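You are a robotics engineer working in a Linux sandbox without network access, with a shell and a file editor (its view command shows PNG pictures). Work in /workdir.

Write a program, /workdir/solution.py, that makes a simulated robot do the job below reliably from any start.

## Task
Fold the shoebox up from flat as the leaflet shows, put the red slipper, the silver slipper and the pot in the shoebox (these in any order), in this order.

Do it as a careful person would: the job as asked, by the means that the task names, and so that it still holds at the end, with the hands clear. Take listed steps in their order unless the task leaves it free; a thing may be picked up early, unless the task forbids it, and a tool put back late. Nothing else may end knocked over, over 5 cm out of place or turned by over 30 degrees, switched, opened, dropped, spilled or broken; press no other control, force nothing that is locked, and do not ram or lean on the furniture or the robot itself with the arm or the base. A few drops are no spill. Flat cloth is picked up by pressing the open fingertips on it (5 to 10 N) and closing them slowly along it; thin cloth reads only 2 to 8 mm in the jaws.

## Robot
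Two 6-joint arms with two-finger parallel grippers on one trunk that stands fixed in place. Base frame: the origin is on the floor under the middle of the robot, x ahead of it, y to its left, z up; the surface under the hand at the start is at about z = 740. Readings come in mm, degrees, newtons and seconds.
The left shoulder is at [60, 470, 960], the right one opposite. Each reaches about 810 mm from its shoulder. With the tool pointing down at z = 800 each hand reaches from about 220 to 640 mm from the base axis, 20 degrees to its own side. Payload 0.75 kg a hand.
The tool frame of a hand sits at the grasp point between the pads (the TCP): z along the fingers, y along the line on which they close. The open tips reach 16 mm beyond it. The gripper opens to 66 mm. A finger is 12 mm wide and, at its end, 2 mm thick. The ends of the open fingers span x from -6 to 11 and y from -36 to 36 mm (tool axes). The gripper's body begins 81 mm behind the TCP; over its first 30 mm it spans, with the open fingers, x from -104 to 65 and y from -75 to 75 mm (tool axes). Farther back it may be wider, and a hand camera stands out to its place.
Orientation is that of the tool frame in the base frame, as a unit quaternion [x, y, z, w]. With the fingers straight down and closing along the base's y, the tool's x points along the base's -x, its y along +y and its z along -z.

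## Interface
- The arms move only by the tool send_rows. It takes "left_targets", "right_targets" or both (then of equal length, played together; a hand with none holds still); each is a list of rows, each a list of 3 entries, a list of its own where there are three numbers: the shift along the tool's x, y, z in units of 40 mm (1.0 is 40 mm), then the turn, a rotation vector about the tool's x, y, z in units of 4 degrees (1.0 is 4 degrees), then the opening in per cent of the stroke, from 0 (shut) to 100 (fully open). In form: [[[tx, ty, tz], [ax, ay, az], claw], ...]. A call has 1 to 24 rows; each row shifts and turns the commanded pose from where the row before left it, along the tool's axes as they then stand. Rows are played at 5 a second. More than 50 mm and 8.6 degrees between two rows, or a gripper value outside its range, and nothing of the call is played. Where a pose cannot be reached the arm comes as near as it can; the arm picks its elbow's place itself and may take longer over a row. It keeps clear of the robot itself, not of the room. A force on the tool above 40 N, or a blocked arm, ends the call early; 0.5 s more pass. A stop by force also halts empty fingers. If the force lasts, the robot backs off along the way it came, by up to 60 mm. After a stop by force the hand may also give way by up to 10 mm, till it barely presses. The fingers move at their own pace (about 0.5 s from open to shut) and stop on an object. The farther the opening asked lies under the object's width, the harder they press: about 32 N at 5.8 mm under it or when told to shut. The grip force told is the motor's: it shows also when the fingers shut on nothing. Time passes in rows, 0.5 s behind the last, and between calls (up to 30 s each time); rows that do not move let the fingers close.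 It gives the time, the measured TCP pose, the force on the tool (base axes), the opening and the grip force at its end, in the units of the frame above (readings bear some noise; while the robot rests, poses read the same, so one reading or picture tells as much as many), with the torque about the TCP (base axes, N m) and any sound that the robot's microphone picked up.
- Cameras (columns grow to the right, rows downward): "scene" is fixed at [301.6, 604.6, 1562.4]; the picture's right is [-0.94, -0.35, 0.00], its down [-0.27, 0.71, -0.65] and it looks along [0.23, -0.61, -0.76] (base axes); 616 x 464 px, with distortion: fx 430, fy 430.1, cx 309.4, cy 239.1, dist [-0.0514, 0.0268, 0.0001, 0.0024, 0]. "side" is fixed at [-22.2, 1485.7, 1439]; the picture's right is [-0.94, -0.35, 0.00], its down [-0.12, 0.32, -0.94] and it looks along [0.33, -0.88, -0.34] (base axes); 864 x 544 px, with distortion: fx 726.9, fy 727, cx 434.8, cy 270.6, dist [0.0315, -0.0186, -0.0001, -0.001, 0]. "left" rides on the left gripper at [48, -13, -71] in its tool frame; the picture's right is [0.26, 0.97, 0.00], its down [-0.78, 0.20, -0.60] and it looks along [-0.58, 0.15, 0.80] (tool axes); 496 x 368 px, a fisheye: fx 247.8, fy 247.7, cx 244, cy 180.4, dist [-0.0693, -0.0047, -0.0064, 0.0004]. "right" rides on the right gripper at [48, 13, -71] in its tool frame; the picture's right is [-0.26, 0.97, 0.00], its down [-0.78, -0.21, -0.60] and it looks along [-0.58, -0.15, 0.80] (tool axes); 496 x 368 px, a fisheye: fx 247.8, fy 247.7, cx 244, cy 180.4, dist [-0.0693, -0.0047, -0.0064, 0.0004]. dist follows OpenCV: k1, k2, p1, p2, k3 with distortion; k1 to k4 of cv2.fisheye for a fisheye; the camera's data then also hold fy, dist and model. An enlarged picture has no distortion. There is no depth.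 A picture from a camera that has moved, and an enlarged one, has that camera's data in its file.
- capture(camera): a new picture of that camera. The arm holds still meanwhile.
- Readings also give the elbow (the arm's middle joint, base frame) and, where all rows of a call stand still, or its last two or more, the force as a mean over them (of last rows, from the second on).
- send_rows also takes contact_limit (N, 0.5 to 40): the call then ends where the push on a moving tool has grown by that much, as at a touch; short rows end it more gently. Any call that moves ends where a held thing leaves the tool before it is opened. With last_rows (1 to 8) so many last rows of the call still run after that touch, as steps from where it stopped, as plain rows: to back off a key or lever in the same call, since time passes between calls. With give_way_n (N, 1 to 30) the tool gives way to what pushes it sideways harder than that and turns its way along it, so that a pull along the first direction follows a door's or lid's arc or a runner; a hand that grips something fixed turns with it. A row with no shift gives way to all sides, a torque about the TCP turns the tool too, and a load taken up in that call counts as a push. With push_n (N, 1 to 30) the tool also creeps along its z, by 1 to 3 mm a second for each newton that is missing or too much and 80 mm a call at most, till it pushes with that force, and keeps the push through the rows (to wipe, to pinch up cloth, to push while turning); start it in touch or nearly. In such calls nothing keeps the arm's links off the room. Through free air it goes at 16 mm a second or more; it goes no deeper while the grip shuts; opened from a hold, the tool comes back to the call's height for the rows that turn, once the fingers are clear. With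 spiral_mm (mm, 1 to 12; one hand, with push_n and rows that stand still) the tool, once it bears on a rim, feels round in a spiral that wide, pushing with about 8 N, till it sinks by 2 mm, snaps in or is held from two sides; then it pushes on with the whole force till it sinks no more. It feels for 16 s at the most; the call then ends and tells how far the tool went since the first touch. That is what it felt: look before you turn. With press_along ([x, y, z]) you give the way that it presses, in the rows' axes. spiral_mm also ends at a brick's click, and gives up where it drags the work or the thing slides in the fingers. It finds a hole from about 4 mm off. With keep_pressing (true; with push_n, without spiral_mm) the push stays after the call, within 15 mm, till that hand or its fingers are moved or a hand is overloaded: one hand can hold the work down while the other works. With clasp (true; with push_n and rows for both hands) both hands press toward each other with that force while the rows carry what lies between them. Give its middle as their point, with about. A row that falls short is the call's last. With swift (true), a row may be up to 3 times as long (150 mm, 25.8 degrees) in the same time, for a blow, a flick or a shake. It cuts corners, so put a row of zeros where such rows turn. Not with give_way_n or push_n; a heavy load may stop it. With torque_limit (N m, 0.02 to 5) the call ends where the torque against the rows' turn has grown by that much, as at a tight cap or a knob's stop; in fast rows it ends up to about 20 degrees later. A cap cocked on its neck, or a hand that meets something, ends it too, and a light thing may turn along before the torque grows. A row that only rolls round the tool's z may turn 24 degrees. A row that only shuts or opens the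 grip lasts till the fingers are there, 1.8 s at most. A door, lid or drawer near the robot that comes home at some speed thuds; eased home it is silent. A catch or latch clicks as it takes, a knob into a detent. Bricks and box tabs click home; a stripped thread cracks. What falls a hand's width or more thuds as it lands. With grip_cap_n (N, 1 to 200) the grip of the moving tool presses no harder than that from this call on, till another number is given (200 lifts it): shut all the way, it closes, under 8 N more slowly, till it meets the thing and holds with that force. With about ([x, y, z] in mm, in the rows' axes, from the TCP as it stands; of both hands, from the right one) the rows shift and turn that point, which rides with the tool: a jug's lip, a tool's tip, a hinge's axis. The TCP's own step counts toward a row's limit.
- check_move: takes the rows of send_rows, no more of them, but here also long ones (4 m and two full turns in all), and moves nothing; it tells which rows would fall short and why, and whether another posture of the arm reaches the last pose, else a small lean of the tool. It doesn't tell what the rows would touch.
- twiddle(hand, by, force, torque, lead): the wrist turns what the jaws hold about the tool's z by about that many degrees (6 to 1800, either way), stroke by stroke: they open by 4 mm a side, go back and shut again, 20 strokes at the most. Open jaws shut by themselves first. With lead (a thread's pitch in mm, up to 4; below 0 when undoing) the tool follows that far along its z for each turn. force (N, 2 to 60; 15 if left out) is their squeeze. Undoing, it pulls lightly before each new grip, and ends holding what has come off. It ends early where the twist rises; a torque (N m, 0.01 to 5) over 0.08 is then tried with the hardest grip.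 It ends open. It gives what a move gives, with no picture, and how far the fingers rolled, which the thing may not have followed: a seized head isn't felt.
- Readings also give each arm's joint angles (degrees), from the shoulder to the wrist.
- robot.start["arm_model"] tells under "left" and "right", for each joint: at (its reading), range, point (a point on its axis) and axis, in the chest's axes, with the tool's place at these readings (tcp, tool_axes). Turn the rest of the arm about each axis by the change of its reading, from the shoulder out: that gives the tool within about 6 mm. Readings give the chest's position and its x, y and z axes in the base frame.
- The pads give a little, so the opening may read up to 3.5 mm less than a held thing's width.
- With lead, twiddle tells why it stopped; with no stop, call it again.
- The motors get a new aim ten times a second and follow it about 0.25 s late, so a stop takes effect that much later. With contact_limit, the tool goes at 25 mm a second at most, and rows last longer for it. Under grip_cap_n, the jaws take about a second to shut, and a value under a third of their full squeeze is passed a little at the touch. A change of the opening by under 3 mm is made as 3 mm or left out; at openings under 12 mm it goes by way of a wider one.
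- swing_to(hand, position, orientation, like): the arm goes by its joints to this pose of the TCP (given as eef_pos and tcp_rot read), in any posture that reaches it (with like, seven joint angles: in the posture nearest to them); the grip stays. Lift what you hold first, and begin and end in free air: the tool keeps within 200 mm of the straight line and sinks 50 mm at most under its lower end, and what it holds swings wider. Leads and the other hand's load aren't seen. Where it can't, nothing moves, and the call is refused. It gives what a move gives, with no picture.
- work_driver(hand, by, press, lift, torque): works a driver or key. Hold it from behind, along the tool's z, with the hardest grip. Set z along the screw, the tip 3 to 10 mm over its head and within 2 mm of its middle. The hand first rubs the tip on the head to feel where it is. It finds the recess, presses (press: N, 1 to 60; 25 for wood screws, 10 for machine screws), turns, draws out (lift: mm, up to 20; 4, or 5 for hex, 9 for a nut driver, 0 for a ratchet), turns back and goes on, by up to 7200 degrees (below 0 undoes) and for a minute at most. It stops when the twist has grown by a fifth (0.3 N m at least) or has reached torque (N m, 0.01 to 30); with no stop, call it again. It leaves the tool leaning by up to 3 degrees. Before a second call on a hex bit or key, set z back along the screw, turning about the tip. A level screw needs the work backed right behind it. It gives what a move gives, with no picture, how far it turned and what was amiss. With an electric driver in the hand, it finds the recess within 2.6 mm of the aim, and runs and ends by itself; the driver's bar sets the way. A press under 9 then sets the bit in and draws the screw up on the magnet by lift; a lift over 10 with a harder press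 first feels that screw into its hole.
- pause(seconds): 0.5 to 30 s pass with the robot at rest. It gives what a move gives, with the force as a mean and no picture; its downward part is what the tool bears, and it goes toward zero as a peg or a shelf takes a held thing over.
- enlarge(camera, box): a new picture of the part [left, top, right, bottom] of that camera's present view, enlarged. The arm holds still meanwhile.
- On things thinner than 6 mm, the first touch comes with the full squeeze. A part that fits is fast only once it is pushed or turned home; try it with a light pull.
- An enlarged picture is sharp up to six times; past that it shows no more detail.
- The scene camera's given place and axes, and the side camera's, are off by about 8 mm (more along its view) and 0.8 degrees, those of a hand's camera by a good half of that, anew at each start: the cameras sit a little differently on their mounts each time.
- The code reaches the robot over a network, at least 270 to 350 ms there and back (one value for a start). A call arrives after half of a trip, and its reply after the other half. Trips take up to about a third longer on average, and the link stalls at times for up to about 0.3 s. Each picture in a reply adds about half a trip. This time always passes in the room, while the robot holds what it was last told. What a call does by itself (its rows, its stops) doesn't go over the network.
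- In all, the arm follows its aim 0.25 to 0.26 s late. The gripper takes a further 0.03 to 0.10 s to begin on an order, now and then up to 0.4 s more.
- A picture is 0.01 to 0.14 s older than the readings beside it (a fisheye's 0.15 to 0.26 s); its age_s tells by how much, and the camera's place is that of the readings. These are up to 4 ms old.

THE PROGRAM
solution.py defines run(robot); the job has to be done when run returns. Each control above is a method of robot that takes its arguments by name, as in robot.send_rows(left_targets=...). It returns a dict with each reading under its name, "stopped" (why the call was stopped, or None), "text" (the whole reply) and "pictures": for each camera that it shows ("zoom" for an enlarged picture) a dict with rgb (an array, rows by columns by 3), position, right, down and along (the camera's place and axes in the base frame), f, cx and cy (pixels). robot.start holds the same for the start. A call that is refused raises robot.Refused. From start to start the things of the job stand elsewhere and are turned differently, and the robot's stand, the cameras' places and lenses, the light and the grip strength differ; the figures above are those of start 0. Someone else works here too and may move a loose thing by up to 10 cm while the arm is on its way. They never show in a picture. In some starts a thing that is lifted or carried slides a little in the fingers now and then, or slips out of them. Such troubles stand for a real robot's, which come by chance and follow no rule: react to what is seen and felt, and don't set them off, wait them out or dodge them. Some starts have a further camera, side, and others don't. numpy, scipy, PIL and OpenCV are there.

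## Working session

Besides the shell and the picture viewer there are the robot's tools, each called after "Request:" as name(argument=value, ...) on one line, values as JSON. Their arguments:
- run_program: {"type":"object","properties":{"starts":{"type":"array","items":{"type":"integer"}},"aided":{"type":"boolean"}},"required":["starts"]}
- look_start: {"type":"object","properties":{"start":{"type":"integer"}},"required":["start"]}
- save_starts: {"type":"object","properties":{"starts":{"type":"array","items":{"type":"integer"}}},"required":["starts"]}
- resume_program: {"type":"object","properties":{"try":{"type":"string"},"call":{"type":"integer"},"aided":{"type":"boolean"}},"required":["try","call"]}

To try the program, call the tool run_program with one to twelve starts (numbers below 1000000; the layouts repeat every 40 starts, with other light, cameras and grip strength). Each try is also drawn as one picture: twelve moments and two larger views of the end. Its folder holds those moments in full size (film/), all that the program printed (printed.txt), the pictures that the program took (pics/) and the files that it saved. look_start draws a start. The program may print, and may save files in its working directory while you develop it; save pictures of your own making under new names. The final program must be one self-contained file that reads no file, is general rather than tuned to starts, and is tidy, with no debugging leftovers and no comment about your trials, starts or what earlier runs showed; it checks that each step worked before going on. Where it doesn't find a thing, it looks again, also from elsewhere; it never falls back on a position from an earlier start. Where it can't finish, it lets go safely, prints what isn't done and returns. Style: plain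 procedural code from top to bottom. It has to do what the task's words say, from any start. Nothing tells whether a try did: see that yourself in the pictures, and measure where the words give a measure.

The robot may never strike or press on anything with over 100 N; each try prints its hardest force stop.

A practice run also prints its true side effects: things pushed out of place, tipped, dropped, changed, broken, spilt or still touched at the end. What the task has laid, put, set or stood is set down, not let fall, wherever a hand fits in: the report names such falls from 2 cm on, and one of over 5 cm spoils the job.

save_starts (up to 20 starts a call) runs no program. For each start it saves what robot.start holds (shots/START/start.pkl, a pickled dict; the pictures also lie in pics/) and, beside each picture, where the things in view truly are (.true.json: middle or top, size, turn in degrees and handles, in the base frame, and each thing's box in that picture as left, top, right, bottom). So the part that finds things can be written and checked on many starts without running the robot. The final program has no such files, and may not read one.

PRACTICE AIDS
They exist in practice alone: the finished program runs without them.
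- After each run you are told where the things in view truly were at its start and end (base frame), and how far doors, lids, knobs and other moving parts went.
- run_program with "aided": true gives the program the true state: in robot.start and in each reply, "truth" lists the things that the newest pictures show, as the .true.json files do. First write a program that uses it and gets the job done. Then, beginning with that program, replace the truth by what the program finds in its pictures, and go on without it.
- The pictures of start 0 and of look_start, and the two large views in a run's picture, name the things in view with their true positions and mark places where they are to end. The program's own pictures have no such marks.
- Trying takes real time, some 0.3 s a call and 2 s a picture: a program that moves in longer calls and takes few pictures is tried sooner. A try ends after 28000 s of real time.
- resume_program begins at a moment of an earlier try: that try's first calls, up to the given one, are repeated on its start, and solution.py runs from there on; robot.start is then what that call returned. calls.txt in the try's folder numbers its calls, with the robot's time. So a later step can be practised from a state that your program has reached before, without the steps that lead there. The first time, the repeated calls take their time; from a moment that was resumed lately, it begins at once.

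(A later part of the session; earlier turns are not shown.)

```bash
cd /workdir; cat src/d_fold.py src/e_plan.py
```

```text
# ---------------------------------------------------------------- folding

WALL_GRIP, EAR_GRIP, EAR_GRIP_HEIGHT = 55.0, 50.0, 40.0
PIN_FORCE, DRAG_FORCE = 24.0, 14.0
# The stages of lifting an edge: the squeeze, the height to reach, and the heights to pass between checks.
LIFT_STAGES = ((2, 2.8, ([1.5], [3], [4.5])), (3, 7, ([2, 4], [6, 8])), (4.5, 22, ([2, 4, 7, 10], [14, 18, 22])))
# The tips of the inner and the outer finger, as (v, z), that roll an end wall in.
ROLL = (((175, 135), (220, 95)), ((175, 72), (220, 32)), ((135, 74), (180, 30)), ((97, 74), (142, 30)), ((75, 74), (120, 36)),
        ((62, 66), (108.5, 38)), ((64, 50), (108.5, 32)), ((70, 34), (108, 24)), ((82, 20), (107.5, 18)),
        ((84.7, 6.5), (109.5, 10)))


def jaw_pose(hand, out, tip, jaws, tilt=0):
    """In the box frame: the jaws close along `out`, the outer fingertip at `tip` and lower by `tilt`."""
    along, across = -W * cos(tilt) - out * sin(tilt), out * cos(tilt) - W * sin(tilt)
    way_round = np.sign(np.cross(across, along) @ (-SIDE[hand] * V if out[0] else -U))
    return tool_pose(tip, along, across * way_round, way_round * jaws / 2)


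def pin_pose(hand, u, v, lean):
    """In the box frame: shut fingers on the flat card, leaning to their own side, the camera toward the other."""
    s = SIDE[hand]
    return tool_pose([u, v * s, CARD + 6 * sin(lean)], -W * cos(lean) - V * s * sin(lean), -U * s)


def edge_pose(hand, out, reach, height):
    aside = V * SIDE[hand] * WALL_GRIP * abs(out[0])
    return jaw_pose(hand, out, out * reach + aside + W * height, OPEN, 4)


def wall_pose(hand, out, angle, jaws):
    """The outer fingertip behind a long wall that stands at this angle."""
    if angle < 84:
        height = np.interp(angle, [8, 30, 45, 60, 84], [2, 22, 31, 35, 42])
        reach = WALL * cos(angle) - 0.1 * (WALL * sin(angle) - height) - 2
    else:
        reach, height = 44 * cos(angle) + sin(angle) - 1, 44 * sin(angle) - cos(angle) + 1
    return jaw_pose(hand, out, out * (HALF_WIDTH + reach) + V * SIDE[hand] * WALL_GRIP + W * height, jaws)


def ear_pose(hand, across, angle, turn=None, height=EAR_GRIP_HEIGHT):
    """The jaws astride an ear that stands at this angle."""
    s = SIDE[hand]
    swung, turned = (about_z(np.radians(a) * across * s) for a in (angle, angle if turn is None else turn))
    return tool_pose([across * HALF_WIDTH, s * EAR_HINGE, height] + swung @ [across, s * EAR_GRIP, 0], -W, turned @ U * across * s)


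def roll_pose(hand, inner, outer):
    """The pose and the opening that put the fingertips at these places."""
    out, (along, up) = V * SIDE[hand], np.subtract(outer, inner)
    jaws = np.hypot(along, up)
    return jaw_pose(hand, out, out * outer[0] + W * outer[1], jaws, np.degrees(np.arctan2(-up, along))), jaws


def at_box(pose, jaws=None, force=None):
    return way(on_table(S.place) @ pose, jaws, force)


def fingertip(hand, out):
    """Where the outer fingertip is, as its distance along `out` and its height."""
    tips = apply(np.linalg.inv(on_table(S.place)) @ here(hand), [[0, side * opening(hand) / 2, TIP] for side in (1, -1)])
    tip = max(tips, key=lambda tip: tip @ out)
    return tip @ out, tip[2]


def astray(hand):
    return np.linalg.norm(here(hand)[:3, 3] - S.arm[hand].goal[:3, 3])


def press_on(poses, force):
    """Set shut fingers on the box and keep them pressing."""
    targets = {hand: on_table(S.place) @ pose for hand, pose in poses.items()}
    targets = {hand: T for hand, T in targets.items() if not S.arm[hand].force.any() or step_count(S.arm[hand].goal, T, 10, 5) > 1}
    for hand, T in targets.items():
        travel(hand, T, 3)
    if targets:
        move_both({hand: [way(shifted(T, W * 15))] for hand, T in targets.items()}, mm=20)
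        move_both({hand: [way(T), way(force=-W * force)] for hand, T in targets.items()}, mm=5)


def withdraw(hand, *waypoints):
    """Stop pushing, pass the waypoints and rise."""
    move(hand, way(force=NO_FORCE), *waypoints, mm=12, grip_cap_n=200)
    move(hand, way(lifted(S.arm[hand].goal, 110)), mm=22)


def lift_edge(hand, out, edge, span):
    """Lift the raw edge of a flat panel by the friction of one fingertip. A light squeeze raises it a little, and
    each time that it stays up higher a firmer one gets a hold on it. True if it ends on the finger, well up."""
    outward, stage = on_table(S.place)[:3, :3] @ out, 0
    S.level = 0

    def at(beyond, height, force=None):
        return at_box(edge_pose(hand, out, edge + beyond, S.level + height), force=force)

    def inset(height):
        return height ** 2 / span / 2

    def held():
        reach, height = fingertip(hand, out)
        return reach > edge - inset(height + 4) - 3.5 and opening(hand) > 12

    travel(hand, at(9, 0)[0], OPEN)
    move(hand, at(9, 10), mm=20)
    for _ in range(8):
        squeeze, top, steps = LIFT_STAGES[stage]
        move(hand, way(jaws=OPEN), way(), way(), at(8, 6), mm=12, grip_cap_n=200)
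        move(hand, at(7, 0), way(force=-6 * W), mm=2.5)
        S.level = np.clip(fingertip(hand, out)[1], -4, 4)
        move(hand, at(-2, 0, -6 * W - 8 * outward), at(-1, 0, -6 * W), mm=2.5)
        move(hand, way(jaws=0), wait=3, grip_cap_n=squeeze)
        slide = fingertip(hand, out)[0] - edge
        if abs(slide) < 7:
            S.place[:2] += outward[:2] * slide
        move(hand, way(force=NO_FORCE))
        move(hand, at(-1, 0.3), mm=0.1, ease=8)
        for heights in steps:
            if fingertip(hand, out)[1] < S.level + top and held():
                move(hand, *(at(-1 - inset(z) - 0.15 * z, z) for z in heights), mm=max(0.5, top / 10))
        if held() and stage == 2:
            return True
        stage = stage + 1 if held() or stage == 0 else stage - 1
    return False


def fold_wall(hand, across):
    """Raise a long wall and crease it so far that it springs back to upright."""
    name, out = WALL_NAME[across], U * across
    angle, S.level = S.folds[name], 0
    if angle < 25:
        if not lift_edge(hand, out, HALF_WIDTH + 57.2 * cos(angle), WALL):
            return withdraw(hand, way(jaws=OPEN))
        angle, jaws = 46, max(26, opening(hand))
    else:
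        jaws = 45
        beside = shifted(wall_pose(hand, out, min(angle, 85) - 12, jaws), out * 6)
        travel(hand, at_box(beside)[0], jaws)
        move(hand, at_box(beside))
    if S.creased[name] and S.folds[name] > 60:
        S.creased[name] = min(170, S.creased[name] + (90 - S.folds[name]) / 0.75)
    else:
        S.creased[name] = 160

    def arc(first, last):
        angles = np.linspace(first, last, int(abs(last - first) / 8) + 2)
        return [at_box(shifted(wall_pose(hand, out, a, o), W * S.level), o)
                for a, o in zip(angles, np.interp(angles, [45, 95], [jaws, 26]))]

    if move(hand, *arc(min(angle, 85), S.creased[name]), mm=8, grip_cap_n=200):
        push = 4
        for _ in range(5):
            height = fingertip(hand, out)[1] - S.level - 1.9
            missing = np.degrees(np.arcsin(np.clip(height / 44, -1, 1))) - (180 - S.creased[name])
            if missing < 1 or push >= 30:
                break
            push = min(30, push + min(8, 1 + missing))
            if not move(hand, way(force=-W * push), wait=1):
                break
    withdraw(hand, *arc(S.creased[name] - 10, 80), at_box(shifted(wall_pose(hand, out, 80, 26), out * 4)))
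    S.folds[name] = 89


def fold_ear(hand, across):
    """Pinch an ear and turn it in, so far that it springs back to lie across the end."""
    name = f'{hand} {WALL_NAME[across]} ear'
    angle = S.folds[name]
    astride = at_box(ear_pose(hand, across, angle, max(angle, -15)))[0]
    travel(hand, astride, 50)
    move(hand, way(astride))
    angle = max(angle, -15)
    move(hand, at_box(ear_pose(hand, across, angle), 0), mm=8, wait=2, grip_cap_n=200)
    move(hand, *(at_box(ear_pose(hand, across, a)) for a in np.r_[np.arange(angle, 155, 8), 160, 160]), mm=10, degrees=8.1)
    withdraw(hand, *(at_box(ear_pose(hand, across, a)) for a in range(156, 95, -7)), at_box(ear_pose(hand, across, 90), 24), way())
    S.folds[name] = 82


def raise_end(hand):
    """Stand the end flap up and pull the outer wall up by it. True if the flap was caught."""
    out = V * SIDE[hand]
    if not lift_edge(hand, out, FLAP_EDGE, 90):
        withdraw(hand, way(jaws=OPEN))
        return False
    jaws = max(20, opening(hand))

    def at(reach, height, jaws):
        return at_box(jaw_pose(hand, out, out * reach + W * height, jaws), jaws)

    def carried(first, last):
        return [at(106 + WALL * cos(a), 36 + WALL * sin(a), 0) for a in np.linspace(first, last, 9)]

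    move(hand, at(212, 32, jaws), at(204, 42, jaws), at(194, 48, jaws), mm=5, grip_cap_n=200)
    move(hand, at(182, 44, 35), at(172, 40, 25), at(167, 36, 14), mm=8)
    move(hand, at(163, 36, 0), wait=2)
    move(hand, *carried(0, 88), mm=6)
    move(hand, *carried(88, 50), way(jaws=30), way(), mm=10)
    move(hand, way(shifted(S.arm[hand].goal, W * 45)), mm=12)
    return True


def roll_end(hand):
    """Push the outer wall upright, roll the inner wall over the ears and squeeze its tabs home."""
    out = V * SIDE[hand]
    poses = [at_box(*roll_pose(hand, *tips)) for tips in ROLL]
    S.heard = ''
    move(hand, *poses[:2], mm=20, grip_cap_n=200)
    for first, last in ((2, 6), (6, 8), (8, 10)):
        if not move(hand, *poses[first:last], mm=6, degrees=3) or astray(hand) > 14:
            break
    else:
        move(hand, *(at_box(jaw_pose(hand, out, out * 109 + W * 10, jaws, -8), jaws) for jaws in (21, 17, 13, 0)), mm=2, wait=3)
        if opening(hand) < 10:
            S.folds.update({f'{hand} outer': 90, f'{hand} top': 90, f'{hand} inner': 90})
    withdraw(hand, at_box(jaw_pose(hand, out, out * 113 + W * 20, 24), 24))


def fold_end(hand, _):
    if raise_end(hand):
        roll_end(hand)


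# ---------------------------------------------------------------- where to do each step

PLACES = np.array([(x, y, turn) for x in range(280, 521, 10) for y in range(-200, 201, 10) for turn in range(-30, 31, 10)], float)
PLACE_FRAMES = np.array([on_table(place) for place in PLACES])
FLOOR_CORNERS = PANELS['floor'].outline


def footprint(folds):
    """Points round the box, in its own frame."""
    corners = np.concatenate([apply(T, PANELS[name].outline) for name, T in panel_frames(np.zeros(3), folds).items()])
    hull = cv2.convexHull(corners[:, :2].astype(np.float32))[:, 0]
    rim = np.concatenate([np.linspace(a, b, 4, endpoint=False) for a, b in zip(hull, np.roll(hull, -1, 0))])
    return np.c_[rim, np.zeros(len(rim))]


def option(hand, pin, poses, support, reach=()):
    """One way to do a step: the working hand, the other's pin and the poses that must be in reach, the points
    that must lie over the table, and where the fingers reach beyond the box."""
    poses = [(hand, pose) for pose in poses] + [(OTHER[hand], pin)]
    return SimpleNamespace(hand=hand, pin=pin, poses=poses, support=np.array(support), reach=np.reshape(reach, (-1, 3)))


def wall_step(across):
    name, out, options = WALL_NAME[across], U * across, []
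    for hand, s in SIDE.items():
        pin = pin_pose(OTHER[hand], -45 * across, 22, 20)
        poses = [edge_pose(hand, out, WALL_EDGE + 9, 0), wall_pose(hand, out, 90, 26), wall_pose(hand, out, 160, 26)]
        tip = out * (WALL_EDGE + 14) + V * s * WALL_GRIP
        options.append(option(hand, pin, poses, [tip, [-60, 50, 0], [-60, -50, 0]], [tip + out * 5]))
    return SimpleNamespace(name=f'the {name} wall', act=fold_wall, across=across, options=options, bounds={name: (85, 101)},
                           result={name: 90, f'left {name} ear': -25, f'right {name} ear': -25})


def ear_step(hand, across):
    name = f'{hand} {WALL_NAME[across]} ear'
    poses = [ear_pose(hand, across, angle) for angle in (-25, 45, 90, 125, 160)]
    options = [option(hand, pin_pose(OTHER[hand], 0, 50, 17), poses, FLOOR_CORNERS * 0.8, [poses[0][:3, 3] + U * across * 30])]
    return SimpleNamespace(name=f'the {name}', act=fold_ear, across=across, options=options, bounds={name: (60, 115)}, result={name: 82})


def end_step(hand):
    out = V * SIDE[hand]
    poses = [edge_pose(hand, out, FLAP_EDGE + 9, 0), jaw_pose(hand, out, out * 106 + W * 93, 0), jaw_pose(hand, out, out * 109 + W * 10, 25, -8)]
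    poses += [roll_pose(hand, *tips)[0] for tips in ROLL[::3]]
    tip = out * (FLAP_EDGE + 30)
    options = [option(hand, pin_pose(OTHER[hand], 0, 50, 17), poses, [*FLOOR_CORNERS * 0.8, tip - U * 25], [tip + U * 25, tip - U * 25])]
    result = {f'{hand} outer': 90, f'{hand} top': 90, f'{hand} inner': 90}
    return SimpleNamespace(name=f'the {hand} end wall', act=fold_end, across=0, options=options, result=result,
                           bounds={name: (75, 105) for name in result})


def packing_step():
    poses = [(hand, tool_pose([0, v * s, 8], -W, V)) for hand, s in SIDE.items() for v in (55, 25)]
    options = [SimpleNamespace(poses=poses, support=FLOOR_CORNERS, reach=np.zeros((0, 3)))]
    return SimpleNamespace(name='packing', options=options, result={})


def all_steps():
    """The steps in the leaflet's order, each with the points round the box before it."""
    steps = [wall_step(1), wall_step(-1), *(ear_step(hand, across) for hand in HANDS for across in (-1, 1)),
             end_step('right'), end_step('left'), packing_step()]
    folds = dict(S.folds)
    for step in steps:
        step.rim = footprint(folds)
        folds.update(step.result)
        step.margin = margins(step, PLACE_FRAMES).max(0)
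    return steps


def least_on(layer, frames, points):
    return on_map(layer, np.swapaxes(frames[:, :3, :3] @ points.T + frames[:, :3, 3:], 1, 2)).min(1)


def margins(step, frames):
    """For each option of the step and each place of the box, by how much (about mm) it can be done there."""
    return np.array([np.min([*(slack(hand, frames @ pose) for hand, pose in way_to.poses),
                             least_on(S.inside_table, frames, way_to.support),
                             least_on(S.off_leaflet, frames, np.r_[step.rim, way_to.reach]) - 6], 0) for way_to in step.options])


def margins_here(step):
    return margins(step, on_table(S.place)[None])[:, 0]


def best_place(steps, place):
    """The place that suits the first step, and as many of the next ones as may be."""
    margin = np.minimum.accumulate([step.margin for step in steps])
    count = max(1, (margin.max(1) >= 12).sum())
    way_there = np.linalg.norm((PLACES - place) * [1, 1, 3], axis=1)
    return PLACES[np.argmax(np.minimum(margin[count - 1], 30) - 0.03 * way_there)]


def route(start, end, rim):
    """Places from start to end, curving toward the robot as far as needed to keep off the leaflet."""
    shares = np.linspace(0, 1, 13)[:, None]
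    routes = [start + (end - start) * shares - U * bow * np.sin(np.pi * shares) ** 0.7 for bow in (0, 15, 30, 50)]
    room = [least_on(S.off_leaflet, np.array([on_table(place) for place in places[2:-1]]), rim).min() for places in routes]
    return routes[np.argmax(np.minimum(room, 10))]


def drag_box(end):
    """Slide the box over the table under the fingertips of both hands."""
    places, poses = route(S.place, end, footprint(S.folds)), {}
    frames = np.array([on_table(place) for place in places])
    for hand in HANDS:
        flat = max(abs(S.folds[f'{hand} {name}']) for name in ('outer', 'top', 'inner')) < 6
        spots = [(u, 50, 17) for u in (0, -35, 35)]
        spots += [(u, v, lean) for u in (0, -40, 40) for v in (145, 195) for lean in (10, 20)] * flat

        def merit(spot):
            pose = pin_pose(hand, *spot)
            room = min(slack(hand, frames @ pose).min(), least_on(S.inside_table, frames, pose[None, :3, 3]).min() - 15)
            return min(room, 20) - 0.02 * (abs(spot[1] - 145) + abs(spot[0]) + spot[2])

        poses[hand] = pin_pose(hand, *max(spots, key=merit))
    for hand in HANDS:
        if S.arm[hand].goal[1, 3] * SIDE[hand] < 300:
            park(hand)
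    press_on(poses, DRAG_FORCE)
    paths = {}
    for hand, pose in poses.items():
        steps = np.diff((frames @ pose)[:, :3, 3], axis=0)
        pulls = 0.3 * steps / (np.linalg.norm(steps, axis=1, keepdims=True) + 0.1)
        paths[hand] = [way(T @ pose, force=(pull - W) * DRAG_FORCE) for T, pull in zip(frames[1:], pulls)]
    move_both(paths, mm=12, degrees=3)
    move_both({hand: [way(force=NO_FORCE), way(lifted(S.arm[hand].goal, 15)), way(lifted(S.arm[hand].goal, 110))] for hand in HANDS}, mm=18)
    S.place = end.copy()
```

```bash
cd /workdir; cat src/f_pack.py src/g_run.py dev/wrap.py solution.py tools/lg.sh tools/ov.py
```

```text
# ---------------------------------------------------------------- moving the things

GRIP_FORCE, GRIP_HEIGHT = 14, 7.0
# Where each thing goes in the box: its v, and the turn of the grip against the box.
PACKING = {'red slipper': (53, 0), 'silver slipper': (-53, 0), 'pot': (0, 90)}


def grip_pose(centre, turn, lean):
    """The jaws across a thing that lies along `turn`, the fingers leaning along it."""
    return tool_pose([*centre, TABLE + GRIP_HEIGHT], -W * cos(lean) + heading(turn) * sin(lean), heading(turn + 90))


def distance_to(thing, points):
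    """How far points lie from a thing's outline."""
    axis, half = heading(thing.turn)[:2], (thing.length - thing.width) / 2
    offset = points[..., :2] - thing.centre
    return np.linalg.norm(offset - np.clip(offset @ axis, -half, half)[..., None] * axis, axis=-1) - thing.width / 2


def plan_carry(name, spot, end_turn):
    """The hand and its poses, at the table's level, from the thing to the spot."""
    thing, best = S.things[name], (-np.inf,)
    others = [other for other in S.things.values() if other is not thing]
    turns = np.arange(0, 360, 20) if thing.length < 1.4 * thing.width else thing.turn + np.array([0, 180])
    shares = np.linspace(0, 1, 12)
    for turn in turns:
        fingers = thing.centre + np.outer([-42, 42], heading(turn + 90)[:2])
        room = min([distance_to(other, fingers).min() for other in others], default=20)
        changes = [0] if end_turn is None else (end_turn - turn + 90) % 180 - 90 + np.array([0, -180, 180])
        for change in changes:
            for lean in (0, -12, 12, -24, 24):
                path = np.array([grip_pose(thing.centre + (spot - thing.centre) * k, turn + change * k, lean) for k in shares])
                for hand in HANDS:
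                    reach = min(slack(hand, path[[0, -1]]).min(), slack(hand, path + np.pad([[70]], ((2, 1), (3, 0)))).min())
                    merit = min(reach, 15) + min(room, 15) - 0.25 * abs(lean) - 0.01 * abs(change)
                    if merit > best[0]:
                        best = merit, hand, path
    return best[1:]


def carry(name, spot, end_turn, floor, height):
    """Pick a thing up and set it down at the spot. True if it was held all the way."""
    hand, path = plan_carry(name, spot, end_turn)
    park(OTHER[hand])
    travel(hand, path[0], OPEN, 70)
    picture(hand)
    if not move(hand, way(path[0]), mm=10) or astray(hand) > 8:
        withdraw(hand)
        return False
    move(hand, way(jaws=0), wait=2, grip_cap_n=GRIP_FORCE)
    width = opening(hand)

    def held(*waypoints, **options):
        return move(hand, *waypoints, persist=0, **options) and opening(hand) > width - 10

    end = shifted(path[-1], W * floor)
    done = (width > 18 and held(way(shifted(path[0], W * height)), mm=12)
            and held(*(way(shifted(T, W * height)) for T in path[1:]), mm=25, degrees=8)
            and picture(hand) and held(way(shifted(end, W * 10)), mm=12) and held(way(end, force=-2 * W), mm=4, wait=1))
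    if opening(hand) > 10 and not done:
        move(hand, way(shifted(S.arm[hand].goal, W * (end[2, 3] - S.arm[hand].goal[2, 3]))), mm=6, contact_limit=10)
    withdraw(hand, way(jaws=min(OPEN, opening(hand) + 12)), way(), way())
    if done:
        S.things[name].centre = np.array(spot)
    return done


def work_area(steps):
    """A map of how far each point lies from where the box and the fingers will go."""
    place, points = S.place, []
    for k, step in enumerate(steps):
        stations = [place]
        if margins(step, on_table(place)[None]).max() < 3:
            stations = route(place, best_place(steps[k:], place), step.rim)
        place = stations[-1]
        points += [apply(on_table(station), step.rim) for station in stations]
        points += [apply(on_table(place), way_to.reach) for way_to in step.options]
    cells = (np.concatenate(points)[:, :2] - [MAP_X, MAP_Y]) / CELL
    area = cv2.fillConvexPoly(np.zeros(MAP_SHAPE, np.uint8), cv2.convexHull(np.int32(cells[:, ::-1].round())), 1)
    return distance_transform_edt(1 - area) * CELL


def clear_the_way(steps):
    """Set aside the things that lie where the box will be."""
    away, points = work_area(steps), map_points()
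    for name in PACKING:
        for _ in range(4):
            thing = find_thing(name)
            if away[distance_to(thing, points) < 0].min() > 25:
                break
            room = np.min([away - 45, S.inside_table - 30, S.off_leaflet - 40, points[..., 0] - 230,
                           *(distance_to(other, points) - 35 for other in S.things.values() if other is not thing)], 0)
            room = np.minimum(room - thing.length / 2, 530 - np.linalg.norm(points - SHOULDER['left' if thing.centre[1] > 0 else 'right'] * [1, 1, 0] - W * TABLE, axis=-1))
            cost = np.linalg.norm(points[..., :2] - thing.centre, axis=-1) + 20 * np.maximum(0, -room)
            if carry(name, points.reshape(-1, 3)[cost.argmin(), :2], None, 0, 48):
                break


def pack():
    for name, (v, turn) in PACKING.items():
        for _ in range(4):
            find_thing(name)
            if carry(name, apply(on_table(S.place), [0, v, 0])[:2], S.place[2] + turn, CARD, 70):
                break


# ---------------------------------------------------------------- the job

def place_box(steps):
    """See to it that the box lies where the first of the steps can be done."""
    for _ in range(4):
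        if margins_here(steps[0]).max() >= min(3, steps[0].margin.max() - 10):
            return
        drag_box(best_place(steps, S.place))
        hand = 'left' if S.place[1] > 0 else 'right'
        park(OTHER[hand])
        look_at_box(hand)
    raise Stuck(f'the shoebox cannot be brought within reach for {steps[0].name}')


def do_step(steps):
    """Do the first of the steps, again if the picture shows that it has not worked."""
    step = steps[0]
    for _ in range(3):
        place_box(steps)
        way_to = step.options[margins_here(step).argmax()]
        hand, holder = way_to.hand, OTHER[way_to.hand]
        if S.arm[hand].force.any():
            park(hand)
        press_on({holder: way_to.pin}, PIN_FORCE)
        look_at_box(hand)
        step.act(hand, step.across)
        look_at_box(hand)
        if all(low <= S.folds[name] <= high for name, (low, high) in step.bounds.items()):
            return
    raise Stuck(f'{step.name} does not stay folded')


def run(robot):
    begin(robot)
    try:
        map_table(calibrate())
        steps = all_steps()
        for name in PACKING:
            find_thing(name)
        clear_the_way(steps)
        for k in range(len(steps) - 1):
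            do_step(steps[k:])
        place_box(steps[-1:])
        pack()
    except Stuck as trouble:
        print('Not done:', trouble)
    for hand in HANDS:
        park(hand)
import sys,os,pickle,types,glob,time,inspect,traceback,copy
import numpy as np
np.set_printoptions(precision=1,suppress=True,linewidth=250)
def source(): return ''.join(open(f).read() for f in sorted(glob.glob('/workdir/src/[a-z]_*.py')))
def load(keep=False):
    m=types.ModuleType('sol'); src=source(); sys.modules['sol']=m
    if keep: open('sol_used.py','w').write(src)
    exec(compile(src,os.path.abspath('sol_used.py') if keep else 'sol','exec'),m.__dict__); return m
LOG=None
def log(*a): print(*a,file=LOG,flush=True)
def short(t): return ''.join(w[0] for w in t['name'][8:].split()).upper()
ORDER=('FW','BW','LFE','LBE','RFE','RBE','LOW','LWT','LIW','ROW','RWT','RIW')
def true_place(T):
    b=T['shoebox']; a0=np.radians((b['yaw']+180)%180-90); H={short(t):t for t in T.values() if 'pivot' in t}
    M={'FW':(-76,0),'BW':(76,0),'LOW':(0,105.7),'ROW':(0,-105.7)}
    p=np.array([(0,0)]+[M[k] for k in M if k in H],float); q=np.array([b['centre'][:2]]+[H[k]['pivot'][:2] for k in M if k in H],float)
    pc,qc=p.mean(0),q.mean(0); a=np.angle((((q-qc)@[1,1j])*np.conj((p-pc)@[1,1j])).sum()+8000*np.exp(1j*a0)); c=qc@[1,1j]-np.exp(1j*a)*(pc@[1,1j])
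    return np.array([c.real,c.imag,np.degrees(a)])
class Spy:
    def __init__(s,robot,m,n=0):
        s.r=robot; s.m=m; s.n=n; s.start=robot.start; s.Refused=robot.Refused; s.T={}; s.last=''; s.place=None; s.t=0; s.shots=[]; s.eat(robot.start)
    def eat(s,r):
        T={t['name']:t for t in r.get('truth',[])}; s.T.update(T); s.t=r.get('time',s.t)
        if 'shoebox' in T: s.place=true_place(T)
    def folds(s): return {short(t):t['now'] for t in s.T.values() if 'now' in t}
    def state(s):
        if s.place is None: return ''
        F=s.folds(); return f"[{s.place[0]:.0f} {s.place[1]:.0f} {s.place[2]:.1f}] "+' '.join(f"{k}={F[k]:.0f}" for k in ORDER if k in F and abs(F[k])>.6)
    def __getattr__(s,name):
        def f(**k):
            fr=[x for x in traceback.extract_stack() if x.filename.endswith('sol_used.py')]
            who=[x for x in fr if x.name not in ('play','move_both','move','swing','picture','travel','park','<listcomp>','held')]
            tag=f'{who[-1].name}:{who[-1].lineno}' if who else ''
            try: r=getattr(s.r,name)(**k)
            except s.Refused as e: s.n+=1; log(f'#{s.n} {tag} {name} REFUSED',str(e)[:200]); raise
            s.n+=1; s.eat(r); S=s.m.S; out=''
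            if name=='capture':
                s.shots.append(dict(n=s.n,tag=tag,camera=k['camera'],T=copy.deepcopy(s.T),place=s.place,folds=s.folds(),S=snap(S),pic=r['pictures'][k['camera']]))
                pickle.dump(s.shots.pop(),open(f'shot_{s.n:04d}.pkl','wb'))
            if 'time' in r:
                old=S.reply; S.reply=r
                for h in ('left','right'):
                    if h+'_targets' in k:
                        e=s.m.here(h)[:3,3]-S.arm[h].goal[:3,3]; out+=f" {h[0].upper()}{e.round(0)} F{np.array(r[h+'_force']).round(0)} o{r[h+'_opening']:.1f}/{r[h+'_finger_force']:.0f}"
                S.reply=old
            far=[l for l in r.get('text','').split('\n') if 'out of reach' in l or 'falls short' in l or 'fell short' in l]
            st=s.state(); new=' '.join(x for x in st.replace(' ','_',2).split() if x not in s.last.replace(' ','_',2).split()); s.last=st
            log(f"#{s.n} {s.t:.0f}s {tag} {name[:4] if name!='send_rows' else ''}{out}".replace('. ',' ').replace('.]',']'),new,('STOP '+r['stopped'][:100]) if r.get('stopped') else '',r.get('heard') or '',*far)
            return r
        return f
def snap(S): return pickle.dumps({k:v for k,v in vars(S).items() if k not in ('robot','reply','steps')}|{'reply':{k:v for k,v in S.reply.items() if k not in('pictures','truth','text')}})
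def setup(robot,resume=None,stages=()):
    global LOG; LOG=open('log.txt','w'); m=load(True); spy=Spy(robot,m,resume[1] if resume else 0)
    if resume:
        vars(m.S).update(pickle.load(open(f'/workdir/runs/{resume[0]}/state_{resume[1]:04d}.pkl','rb'))); m.S.robot=spy
    def stage(name):
        g=getattr(m,name)
        def f(*a,**k):
            open(f'state_{spy.n:04d}.pkl','wb').write(snap(m.S)); log(f'> {name} {a[0][0].name if name=="do_step" else a[0] if name in ("carry","drag_box") else ""} @{spy.n} {spy.state()}'); r=g(*a,**k)
            log(f'< {name} @{spy.n} ->',r if isinstance(r,(bool,np.bool_,float,int,str,type(None))) else '',f'est {m.S.place}' if hasattr(m.S,'place') else '',spy.state()); open(f'state_{spy.n:04d}.pkl','wb').write(snap(m.S)); return r
        setattr(m,name,f)
    for n in stages: stage(n)
    m.print=lambda *a:(log('PRINT',*a),print(*a))
    return m,spy
NAMES={'FW':'front','BW':'back','LFE':'left front ear','LBE':'left back ear','RFE':'right front ear','RBE':'right back ear','LOW':'left outer','LWT':'left top','LIW':'left inner','ROW':'right outer','RWT':'right top','RIW':'right inner'}
def gauge(m,spy):
    m.S.G=m.on_table(m.S.place)@np.linalg.inv(m.on_table(spy.place))
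def in_my_frame(m,place):
    T=m.S.G@m.on_table(place); return np.array([T[0,3],T[1,3],np.degrees(np.arctan2(T[1,0],T[0,0]))])
def true_thing(m,spy,name):
    t=spy.T[name]; p=in_my_frame(m,[*t['centre'][:2],t['yaw']+90]); return types.SimpleNamespace(centre=p[:2],turn=p[2],length=t['size'][1],width=t['size'][0])
import sys; sys.path.insert(0,'/workdir/dev')
import wrap, pickle, numpy as np
from wrap import log
def run(robot):
    m,spy=wrap.setup(robot,stages=('calibrate','clear_the_way','carry','drag_box','do_step','pack','lift_edge'))
    S=m.S; mt,lb=m.map_table,m.look_at_box
    def map_table(v): mt(v); wrap.gauge(m,spy)
    def look(hand):
        lb(hand); S.place=wrap.in_my_frame(m,spy.place); S.folds.update({wrap.NAMES[k]:v for k,v in spy.folds().items()})
    def find(name):
        m.picture('scene'); t=wrap.true_thing(m,spy,name); h='left' if t.centre[1]>0 else 'right'; m.park(m.OTHER[h]); m.look_down(h,t.centre); S.things[name]=wrap.true_thing(m,spy,name); return S.things[name]
    m.map_table,m.look_at_box,m.find_thing=map_table,look,find
    m.run(spy)
#!/bin/bash
# lg.sh run from-pattern [lines]
sed -n "/$2/,\$p" /workdir/runs/$1/log.txt | grep -v -E 'swin +$|capt +$' | sed -E 's/ +/ /g; s/\[ /[/g; s/-0( |\])/0\1/g' | grep -v -E "${4:-zzzz}" | cut -c1-140 | head -${3:-80}
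import sys; sys.path.insert(0,'/workdir/dev')
import wrap,pickle,numpy as np,cv2,types
m=wrap.load()
class Fake:
    Refused=Exception
    def __init__(s,pic,cam): s.pic=pic; s.cam=cam
    def capture(s,camera): return {'pictures':{camera:s.pic}}
def shot(run,n,state=None):
    d=pickle.load(open(f'/workdir/runs/{run}/shot_{n:04d}.pkl','rb')); vars(m.S).update(pickle.loads(d['S']) if state is None else pickle.load(open(f'/workdir/runs/{run}/state_{state:04d}.pkl','rb')))
    m.S.robot=Fake(d['pic'],d['camera']); v=m.picture(d['camera']); return v,d
def draw(v,place,folds,im=None,k=2,col=(0,255,0),pose=None):
    if im is None: im=cv2.resize(v.lens['rgb'][...,::-1].copy(),None,fx=k,fy=k,interpolation=cv2.INTER_CUBIC)
    pose=v.pose if pose is None else pose
    for name,T in m.faces(pose[:3,3],place,folds).items():
        o=m.PANELS[name].outline
        for a,b in zip(o,np.roll(o,-1,0)):
            p=m.pixels(v,m.apply(T,np.linspace(a,b,14)),pose); p=p[p[:,0]>-900]
            if len(p)>1: cv2.polylines(im,[np.round(((p+.5)*k-.5)*16).astype(np.int32)],False,col,1,cv2.LINE_AA,4)
    return im
def dot(im,v,P,k=2,col=(0,0,255),r=3):
    for p in m.pixels(v,np.atleast_2d(np.array(P,float))): cv2.circle(im,tuple(np.round((p+.5)*k-.5).astype(int)),r,col,1,cv2.LINE_AA)
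def mont(ims,cols,w=None,out='/workdir/view/m.png'):
    if w: ims=[cv2.resize(i,(w,int(i.shape[0]*w/i.shape[1])),interpolation=cv2.INTER_AREA) for i in ims]
    H=max(i.shape[0] for i in ims); Wd=max(i.shape[1] for i in ims); rows=-(-len(ims)//cols); M=np.zeros((rows*H,cols*Wd,3),np.uint8)
    for k,i in enumerate(ims): M[k//cols*H:k//cols*H+i.shape[0],k%cols*Wd:k%cols*Wd+i.shape[1]]=i
    cv2.imwrite(out,M)
```

```bash
cd /workdir; cat dev/fold.py; ls runs | tail -30
```

```text
from lib3 import *
U=np.array([1.,0,0]); V=np.array([0,1.,0]); W=np.array([0,0,1.])
def hand(B,h,n,p,o=66,tilt=0,lean=0,finger=1):
    """closing along n (outward, box axes); tilt: outer finger lower; lean: top toward the own shoulder; p: place of the outer (1) or inner (-1) tip"""
    side=V*SIDE[h] if abs(n[0])>.5 else -U
    z=-(W*cd(lean)+side*sd(lean)); y=n*cd(tilt)+z*sd(tilt); z=z*cd(tilt)-n*sd(tilt)
    f=1 if np.cross(y,z)@side>0 else -1
    return tipP(B,p,z,y*f,finger*f,o)
def outer(h,B,n):
    a,b=tip(h,B,1),tip(h,B,-1); return (a,b) if a@n>b@n else (b,a)
def lift(h,n,edge,off,name,span=57,tilt=4,lean=0):
    B=box(); N=B[:3,:3]@n; F=np.array([0,0,-6.]); z0=9*sd(lean)
    def L(d,z): return hand(B,h,n,n*d+off+W*(z+z0),66,tilt,lean)
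    def rep(): p=outer(h,box(),n)[0]; log(f"      {p@n-edge:.1f} z{p[2]:.1f} o{S.r[h+'_opening']:.0f} A"+'/'.join(f'{now(k):.1f}' for k in name)+';'); return p[2]
    def engage(c):
        H(h,[(L(edge+7,6),66,Z)],mm=12,quiet=True,grip_cap_n=200); H(h,[L(edge+6,0),(None,None,F),(L(edge-2,0),None,F-N*8),(L(edge-1,0),None,F)],mm=2.5,quiet=True)
        H(h,(None,0),hold=4,grip_cap_n=c,quiet=True); return rep()
    held=lambda:S.r[h+'_opening']>18 and outer(h,B,n)[0]@n>edge-12
    travel(h,L(edge+7,40),z=90)
    for k in range(4):
        z=engage(2); H(h,(None,None,Z),quiet=True); H(h,L(edge-1,.3),mm=.1,ramp=8,quiet=True)
        for zz in (1.5,3,4.5,6):
            if rep()>z+2.8 or not held(): break
            H(h,L(edge-1,zz),mm=.5,quiet=True)
        H(h,(None,66),hold=2,grip_cap_n=200,quiet=True); rep(); log('#')
        engage(5); H(h,(None,None,Z),quiet=True); H(h,L(edge-1,.3),mm=.1,ramp=8,quiet=True); rep()
        H(h,[L(edge-1-z*z/span/2-z*.15,z) for z in (2,4,7,10,14,18,22)],mm=2,quiet=True); rep()
        if S.r[h+'_opening']>6: return True
        H(h,(None,66),hold=2,grip_cap_n=200,tag='lost'); H(h,L(edge+8,25),quiet=True)
    return False
def wall(h,su,name,v=45,top=150):
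    s=SIDE[h]; n=U*su; off=V*s*v
    if now(name)>15:
        B=box(); T=hand(B,h,n,n*(76+57*cd(now(name))+8)+off+W*8,45); travel(h,T,45,z=90); H(h,T,mm=15,quiet=True)
    elif not lift(h,n,133.2,off,[name]): return False
    B=box(); o=max(20,S.r[h+'_opening']-2)
    def L(t):
        if t<84: z=np.interp(t,[30,45,60,84],[25,31,35,41]); d=57*cd(t)-.1*(57*sd(t)-z)
        else: z=1+42*sd(t)-cd(t); d=42*cd(t)+sd(t)
        lean=np.interp(t,[30,80],[0,20]); oo=np.interp(t,[30,90,120],[o,o,8])
        return (hand(B,h,n,n*(76+d-2)+off+W*(z+9*sd(lean)),oo,0,lean),oo)
    for t0,t1 in ((35,60),(60,90),(90,130),(130,top)): H(h,[L(x) for x in np.linspace(t0,t1,7)],mm=8,tag=f'arc{t1:.0f}',grip_cap_n=200)
    H(h,(None,None,[0,0,-10]),tag='press')
    H(h,[(None,None,Z)]+[L(x) for x in np.linspace(top,85,6)]+[sh(L(85)[0],B[:3,:3]@n*12),sh(L(85)[0],B[:3,:3]@n*12+[0,0,50])],mm=12,tag='back')
    return True

def ear(h,su,top=157,r=48,z=40):
    s=SIDE[h]; B=box()
    def L(p,out=0,z=z):
        a=np.radians(p)*su*s; R=rz(a)
        return tipP(B,np.array([su*76,s*103.4,z])+R@[su*out,s*r,0],DOWN,R@[su*s,0,0],0)
    travel(h,L(0,9),44,z=90); H(h,L(0,9),mm=15,quiet=True); H(h,(None,0),hold=2,grip_cap_n=200,tag='pinch')
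    for t0,t1 in ((0,80),(80,top)): H(h,[L(x,1) for x in np.linspace(t0,t1,9)],mm=10,deg=8,tag=f'ear{t1:.0f}')
    H(h,[L(x,1) for x in np.linspace(top,92,8)]+[(None,20),(None,20),L(92,1,80)],mm=14,deg=8,tag='back')
def end1(h):
    s=SIDE[h]; n=V*s; k=h[0].upper(); names=[k+'OW',k+'WT',k+'IW']
    if not lift(h,n,223,U*0,names,span=90): return False
    B=box(); o=max(20,S.r[h+'_opening']-2)
    def L(d,z): return (hand(B,h,n,n*d+W*z,o),o)
    for seg in (((212,32),(204,42),(194,50)),((180,54),(165,54),(150,52)),((135,48),(120,45),(108,42))): H(h,[L(*x) for x in seg],mm=5,tag='raise',grip_cap_n=200)
    H(h,[L(140,40),L(215,40),L(215,100)],mm=15,tag='back')
def end2(h):
    s=SIDE[h]; n=V*s; B=box()
    def L(a,b):
        d=np.subtract(b,a); o=np.hypot(*d); return (hand(B,h,n,n*a[0]+W*a[1],o,np.degrees(np.arctan2(-d[1],d[0])),finger=-1),o)
    T,o=L((205,58),(248,34)); travel(h,T,o,z=130); H(h,T,mm=15,tag='pre')
    for a,b in (((150,68),(193,44)),((105,68),(148,44)),((65,66),(108,42)),((68,38),(107,30)),((82,22),(107,18)),((94,18),(107,18))):
        H(h,L(a,b),mm=5,deg=3,tag=f'roll{a}')
    H(h,(None,0),hold=3,tag='squeeze'); H(h,(None,20),hold=2,tag='open'); H(h,sh(S.goal[h],[0,0,100]),mm=12,tag='up')
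def raise_end(h,top=88):
    s=SIDE[h]; n=V*s; B=box(); o=max(20,S.r[h+'_opening']-2)
    def L(t):
        z=np.interp(t,[30,45,60,84],[25,30,33,35]); d=59*cd(t)-.1*(59*sd(t)-z); oo=np.interp(t,[30,90],[o,12])
        return (hand(B,h,n,n*(164+d)+W*z,oo),oo)
    H(h,[L(x) for x in np.linspace(35,84,7)],mm=8,tag='stand',grip_cap_n=200)
    def C(t,o=0): return (hand(B,h,n,n*(107+57*cd(t))+W*(35+57*sd(t)),0),o)
    H(h,C(0),hold=2,tag='pinch')
    for t0,t1 in ((0,30),(30,60),(60,top)): H(h,[C(x) for x in np.linspace(t0,t1,4)],mm=6,tag=f'carry{t1}')
    H(h,[C(x) for x in np.linspace(top,50,4)]+[(None,30),(None,30),sh(C(50)[0],[0,0,45])],mm=10,tag='free')
def roll(h):
    s=SIDE[h]; n=V*s; B=box()
    def L(a,b):
        d=np.subtract(b,a); o=np.hypot(*d); return (hand(B,h,n,n*a[0]+W*a[1],o,np.degrees(np.arctan2(-d[1],d[0])),finger=-1),o)
    H(h,[L((175,135),(220,95)),L((175,72),(220,32))],mm=20,tag='pre')
    for a,b in (((135,70),(180,30)),((97,70),(142,30)),((75,72),(120,36)),((60,68),(107.5,40)),((62,50),(107.5,34)),((70,30),(107.5,24)),((82,18),(107.5,17)),((94,16),(107.5,16))):
        H(h,L(a,b),mm=6,deg=3,tag=f'roll{a}')
    H(h,(None,0),hold=3,tag='squeeze'); H(h,(None,20),hold=2,tag='open'); H(h,sh(S.goal[h],[0,0,100]),mm=12,tag='up')
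def crease(h,su,tops=(150,156,162),v=55,F=12):
    s=SIDE[h]; n=U*su; off=V*s*v; B=box()
    def L(t): return (hand(B,h,n,n*(76+44*cd(t)+sd(t))+off+W*(1+44*sd(t)-cd(t)+3),4,0,20),4)
    T=sh(L(75)[0],B[:3,:3]@n*8); travel(h,T,4,z=100); H(h,T,mm=15,quiet=True); t0=75
    for top in tops:
        H(h,[L(x) for x in np.linspace(t0,top,8)],mm=10,tag=f'arc{top}'); H(h,(None,None,[0,0,-F]),tag='press')
        H(h,[(None,None,Z)]+[L(x) for x in np.linspace(top,75,6)],mm=12,tag='back')
    H(h,[sh(L(75)[0],B[:3,:3]@n*5),sh(L(75)[0],B[:3,:3]@n*5+[0,0,50])],mm=12,quiet=True)
def ear(h,su,top=160,r=50,z=40):
    s=SIDE[h]; B=box(); a0=now(h[0].upper()+'FB'[su>0]+'E')
    def L(p,out=0,z=z,turn=None):
        R=rz(np.radians(p)*su*s); Q=R if turn is None else rz(np.radians(turn)*su*s)
        return tipP(B,np.array([su*76,s*103.4,z])+R@[su*out,s*r,0],DOWN,Q@[su*s,0,0],0)
    T=L(a0,turn=max(a0,-15)); travel(h,T,50,z=90); H(h,T,mm=15,quiet=True); H(h,(L(max(a0,-15)),0),hold=2,mm=8,grip_cap_n=200,tag='pinch')
    for t0,t1 in ((0,80),(80,top)): H(h,[L(x,1) for x in np.linspace(t0,t1,9)],mm=10,deg=8,tag=f'ear{t1:.0f}')
    H(h,[L(x,1) for x in np.linspace(top,100,7)]+[(L(92),24),(None,24),L(92,1,80)],mm=14,deg=8,tag='back')
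def raise_end(h,top=88):
    s=SIDE[h]; n=V*s; B=box(); o=max(20,S.r[h+'_opening']-2)
    H(h,[(hand(B,h,n,n*d+W*z,o),o) for d,z in ((212,32),(204,42),(194,48))],mm=5,tag='break',grip_cap_n=200)
    H(h,[(hand(B,h,n,n*d+W*z,oo),oo) for d,z,oo in ((182,44,35),(172,40,25),(167,36,14))],mm=8,tag='stand')
    def C(t,o=0): return (hand(B,h,n,n*(106+57*cd(t))+W*(36+57*sd(t)),0),o)
    H(h,C(0),hold=2,tag='pinch')
    for t0,t1 in ((0,45),(45,top)): H(h,[C(x) for x in np.linspace(t0,t1,5)],mm=6,tag=f'carry{t1}')
    H(h,[C(x) for x in np.linspace(top,50,4)]+[(None,30),(None,30),sh(C(50)[0],[0,0,45])],mm=10,tag='free')
def roll(h):
    s=SIDE[h]; n=V*s; B=box()
    def L(a,b):
        d=np.subtract(b,a); o=np.hypot(*d); return (hand(B,h,n,n*a[0]+W*a[1],o,np.degrees(np.arctan2(-d[1],d[0])),finger=-1),o)
    H(h,[L((175,135),(220,95)),L((175,72),(220,32))],mm=20,tag='pre')
    for a,b in (((135,74),(180,30)),((97,74),(142,30)),((75,74),(120,36)),((62,66),(108.5,38)),((64,50),(108.5,32)),((70,34),(108,24)),((82,20),(107.5,18)),((94,16),(107.5,16))):
        r=H(h,L(a,b),mm=6,deg=3,tag=f'roll{a}')
        if r['stopped'] or np.linalg.norm(here(h)[:3,3]-S.goal[h][:3,3])>12: return
    H(h,(None,0),hold=3,tag='squeeze'); H(h,(None,20),hold=2,tag='open'); H(h,sh(S.goal[h],[0,0,100]),mm=12,tag='up')
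019_start39
020_start39
021_start39
022_start39
023_start39
024_start39
025_start39
026_start39
027_start39
028_start39
029_start39
030_start39
031_start39
032_start39
033_start0
033_start10
033_start12
033_start13
033_start17
033_start2
033_start24
033_start29
033_start33
033_start37
033_start39
033_start8
034_start2
034_start39
035_start2
035_start39
```

```bash
cd /workdir; tools/lg.sh 035_start2 '> do_step' 75
```

```text
> do_step the back wall @99 [344 32 12.0] 
#100 161s press_on:811 R[0 -1 0] F[0 0 -4] o3.6/0 
#101 164s press_on:811 swin [344_32_12.1] 
#102 165s press_on:813 R[0 0 2] F[1 1 3] o3.6/0 
#103 168s press_on:814 R[0 -1 -1] F[0 -1 21] o3.6/0 
#104 169s look_at_box:721 L[2 0 6] F[1 -2 0] o65.6/0 
> lift_edge @106 [344 32 12.1] 
#108 176s lift_edge:840 L[-1 -1 1] F[3 -1 3] o65.6/0 
#109 178s lift_edge:843 L[0 -1 0] F[1 -1 2] o65.6/0 
#110 179s lift_edge:844 L[0 0 -1] F[3 -1 9] o65.6/0 
#111 182s lift_edge:846 L[1 1 0] F[-5 5 4] o65.8/0 
#112 188s lift_edge:847 L[6 4 -1] F[0 6 1] o49.8/2 [343_33_12.6] 
#113 189s lift_edge:851 L[6 4 -1] F[4 1 0] o49.6/2 
#114 195s lift_edge:852 L[8 5 0] F[12 -6 -4] o49.6/2 BW=2 
#115 196s lift_edge:852 L[8 5 1] F[16 -7 -5] o49.6/2 
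#116 198s lift_edge:855 L[8 5 1] F[12 -6 -5] o49.6/2 BW=3 
#117 199s lift_edge:843 L[0 1 -1] F[-10 10 1] o65.8/0 BW=1 
#118 201s lift_edge:844 L[1 0 0] F[1 -1 12] o65.6/0 
#119 203s lift_edge:846 L[1 0 0] F[-4 4 5] o66.0/0 [343_33_12.7] 
#120 210s lift_edge:847 L[7 5 0] F[0 6 3] o46.0/2 [341_33_13.5] 
#121 211s lift_edge:851 L[8 5 -1] F[4 2 0] o42.8/3 [341_33_13.6] 
#122 217s lift_edge:852 L[11 6 1] F[15 -7 -5] o43.0/3 [340_33_13.6] BW=4 
#123 220s lift_edge:852 L[10 6 2] F[14 -5 -4] o43.0/3 [340_33_13.8] 
#124 222s lift_edge:855 L[10 6 2] F[14 -4 -5] o43.2/3 [340_34_13.9] BW=8 
#125 224s lift_edge:843 L[0 0 0] F[-9 9 1] o66.0/0 
#126 226s lift_edge:844 L[1 0 0] F[0 0 12] o65.6/0 
#127 228s lift_edge:846 L[0 0 0] F[-7 7 4] o66.0/0 
#128 234s lift_edge:847 L[10 8 -1] F[2 6 3] o37.2/3 [338_34_14.7] 
#129 236s lift_edge:851 L[10 8 -1] F[7 1 0] o37.2/2 
#130 241s lift_edge:852 L[2 -1 2] F[6 -5 -3] o0.0/6 [338_34_14.8] BW=1 
#131 246s lift_edge:852 L[1 -2 2] F[9 -8 -4] o0.0/5 
#132 248s lift_edge:843 L[-1 0 0] F[-9 9 2] o66.0/0 
#133 249s lift_edge:844 L[1 0 0] F[-2 2 9] o66.0/0 
#134 251s lift_edge:846 L[1 1 0] F[-1 1 2] o66.0/0 
#135 258s lift_edge:847 L[6 5 -1] F[-1 5 3] o53.2/2 [337_35_15.0] 
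#136 259s lift_edge:851 L[7 5 0] F[-1 7 0] o49.6/2 [337_35_15.3] 
#137 263s lift_edge:852 L[1 -1 1] F[6 -5 -3] o30.6/0 
#138 265s lift_edge:843 L[0 1 0] F[-10 9 2] o66.0/0 
#139 267s lift_edge:844 L[1 0 0] F[-1 0 10] o66.0/0 
#140 269s lift_edge:846 L[0 0 0] F[-5 5 4] o66.0/0 
#141 275s lift_edge:847 L[6 4 -1] F[4 1 4] o51.6/2 [337_35_15.2] 
#142 276s lift_edge:851 L[6 4 -1] F[-2 7 0] o51.6/2 [337_35_15.4] 
#143 282s lift_edge:852 L[7 4 1] F[14 -7 -4] o51.6/2 BW=2 
#144 284s lift_edge:855 L[-1 0 0] F[6 -6 -4] o35.0/0 
#145 285s lift_edge:843 L[-1 1 -1] F[-10 9 2] o66.0/0 
#146 287s lift_edge:844 L[-1 2 0] F[-3 3 11] o65.6/0 
#147 289s lift_edge:846 L[1 2 0] F[-6 6 4] o66.0/0 
#148 295s lift_edge:847 L[6 5 -1] F[3 3 5] o52.2/2 [336_35_15.8] 
#149 297s lift_edge:851 L[7 5 -1] F[2 5 0] o48.8/3 [336_35_15.9] 
#150 301s lift_edge:852 L[0 0 1] F[6 -5 -4] o26.2/0 BW=1 
#151 303s lift_edge:843 L[0 1 0] F[-10 10 2] o65.8/0 
#152 305s lift_edge:844 L[0 0 -1] F[2 -3 12] o65.4/0 
#153 307s lift_edge:846 L[1 1 0] F[0 1 5] o66.0/0 
#154 314s lift_edge:847 L[5 4 0] F[5 0 4] o55.2/2 [336_35_16.1] 
#155 315s lift_edge:851 L[5 4 0] F[-1 6 0] o55.2/2 
#156 319s lift_edge:852 L[5 4 0] F[10 -5 -4] o55.2/2 BW=1 
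#157 321s lift_edge:855 L[-1 0 1] F[6 -5 -4] o41.6/0 
#158 323s lift_edge:843 L[-1 1 0] F[-9 9 2] o65.6/0 
#159 324s lift_edge:844 L[0 1 0] F[4 -4 14] o65.2/0 
#160 326s lift_edge:846 L[1 2 0] F[-6 7 4] o66.0/0 
#161 333s lift_edge:847 L[6 5 0] F[-1 4 1] o51.6/2 [335_36_16.4] 
#162 334s lift_edge:851 L[6 5 0] F[3 0 0] o51.6/2 [335_36_16.6] 
#163 338s lift_edge:852 L[6 5 1] F[14 -6 -5] o51.6/2 BW=4 
#164 340s lift_edge:855 L[7 5 2] F[13 -7 -6] o51.6/3 [335_36_16.7] BW=8 
#165 342s lift_edge:855 L[7 5 2] F[16 -7 -6] o51.6/3 [335_36_16.8] BW=12 
< lift_edge @165 -> False est [337.8 25. 11.9] [335 36 16.8] BW=12
#166 344s withdraw:819 L[8 7 4] F[4 -3 0] o66.0/0 [327_36_19.1] ROW=1 STOP stopped in row 2 (right hand): the force on the tool passed its l
#167 345s withdraw:820 R[-8 1 -1] F[-8 -3 22] o3.4/0 
#168 346s withdraw:820 L[-2 1 -5] F[-3 1 -4] o66.0/0 
#171 352s press_on:811 R[0 -1 -4] F[0 0 -4] o3.6/0 [329_36_19.1] 
#173 355s press_on:813 R[0 0 1] F[3 1 3] o3.6/0 
#174 357s press_on:814 R[-1 -1 -1] F[-1 -3 20] o3.6/0 [330_37_19.1] 
> lift_edge @176 [330 37 19.1] 
#178 363s lift_edge:840 L[0 0 1] F[3 -3 2] o66.0/0 
#179 365s lift_edge:843 L[0 1 -1] F[2 0 3] o66.0/0 
```

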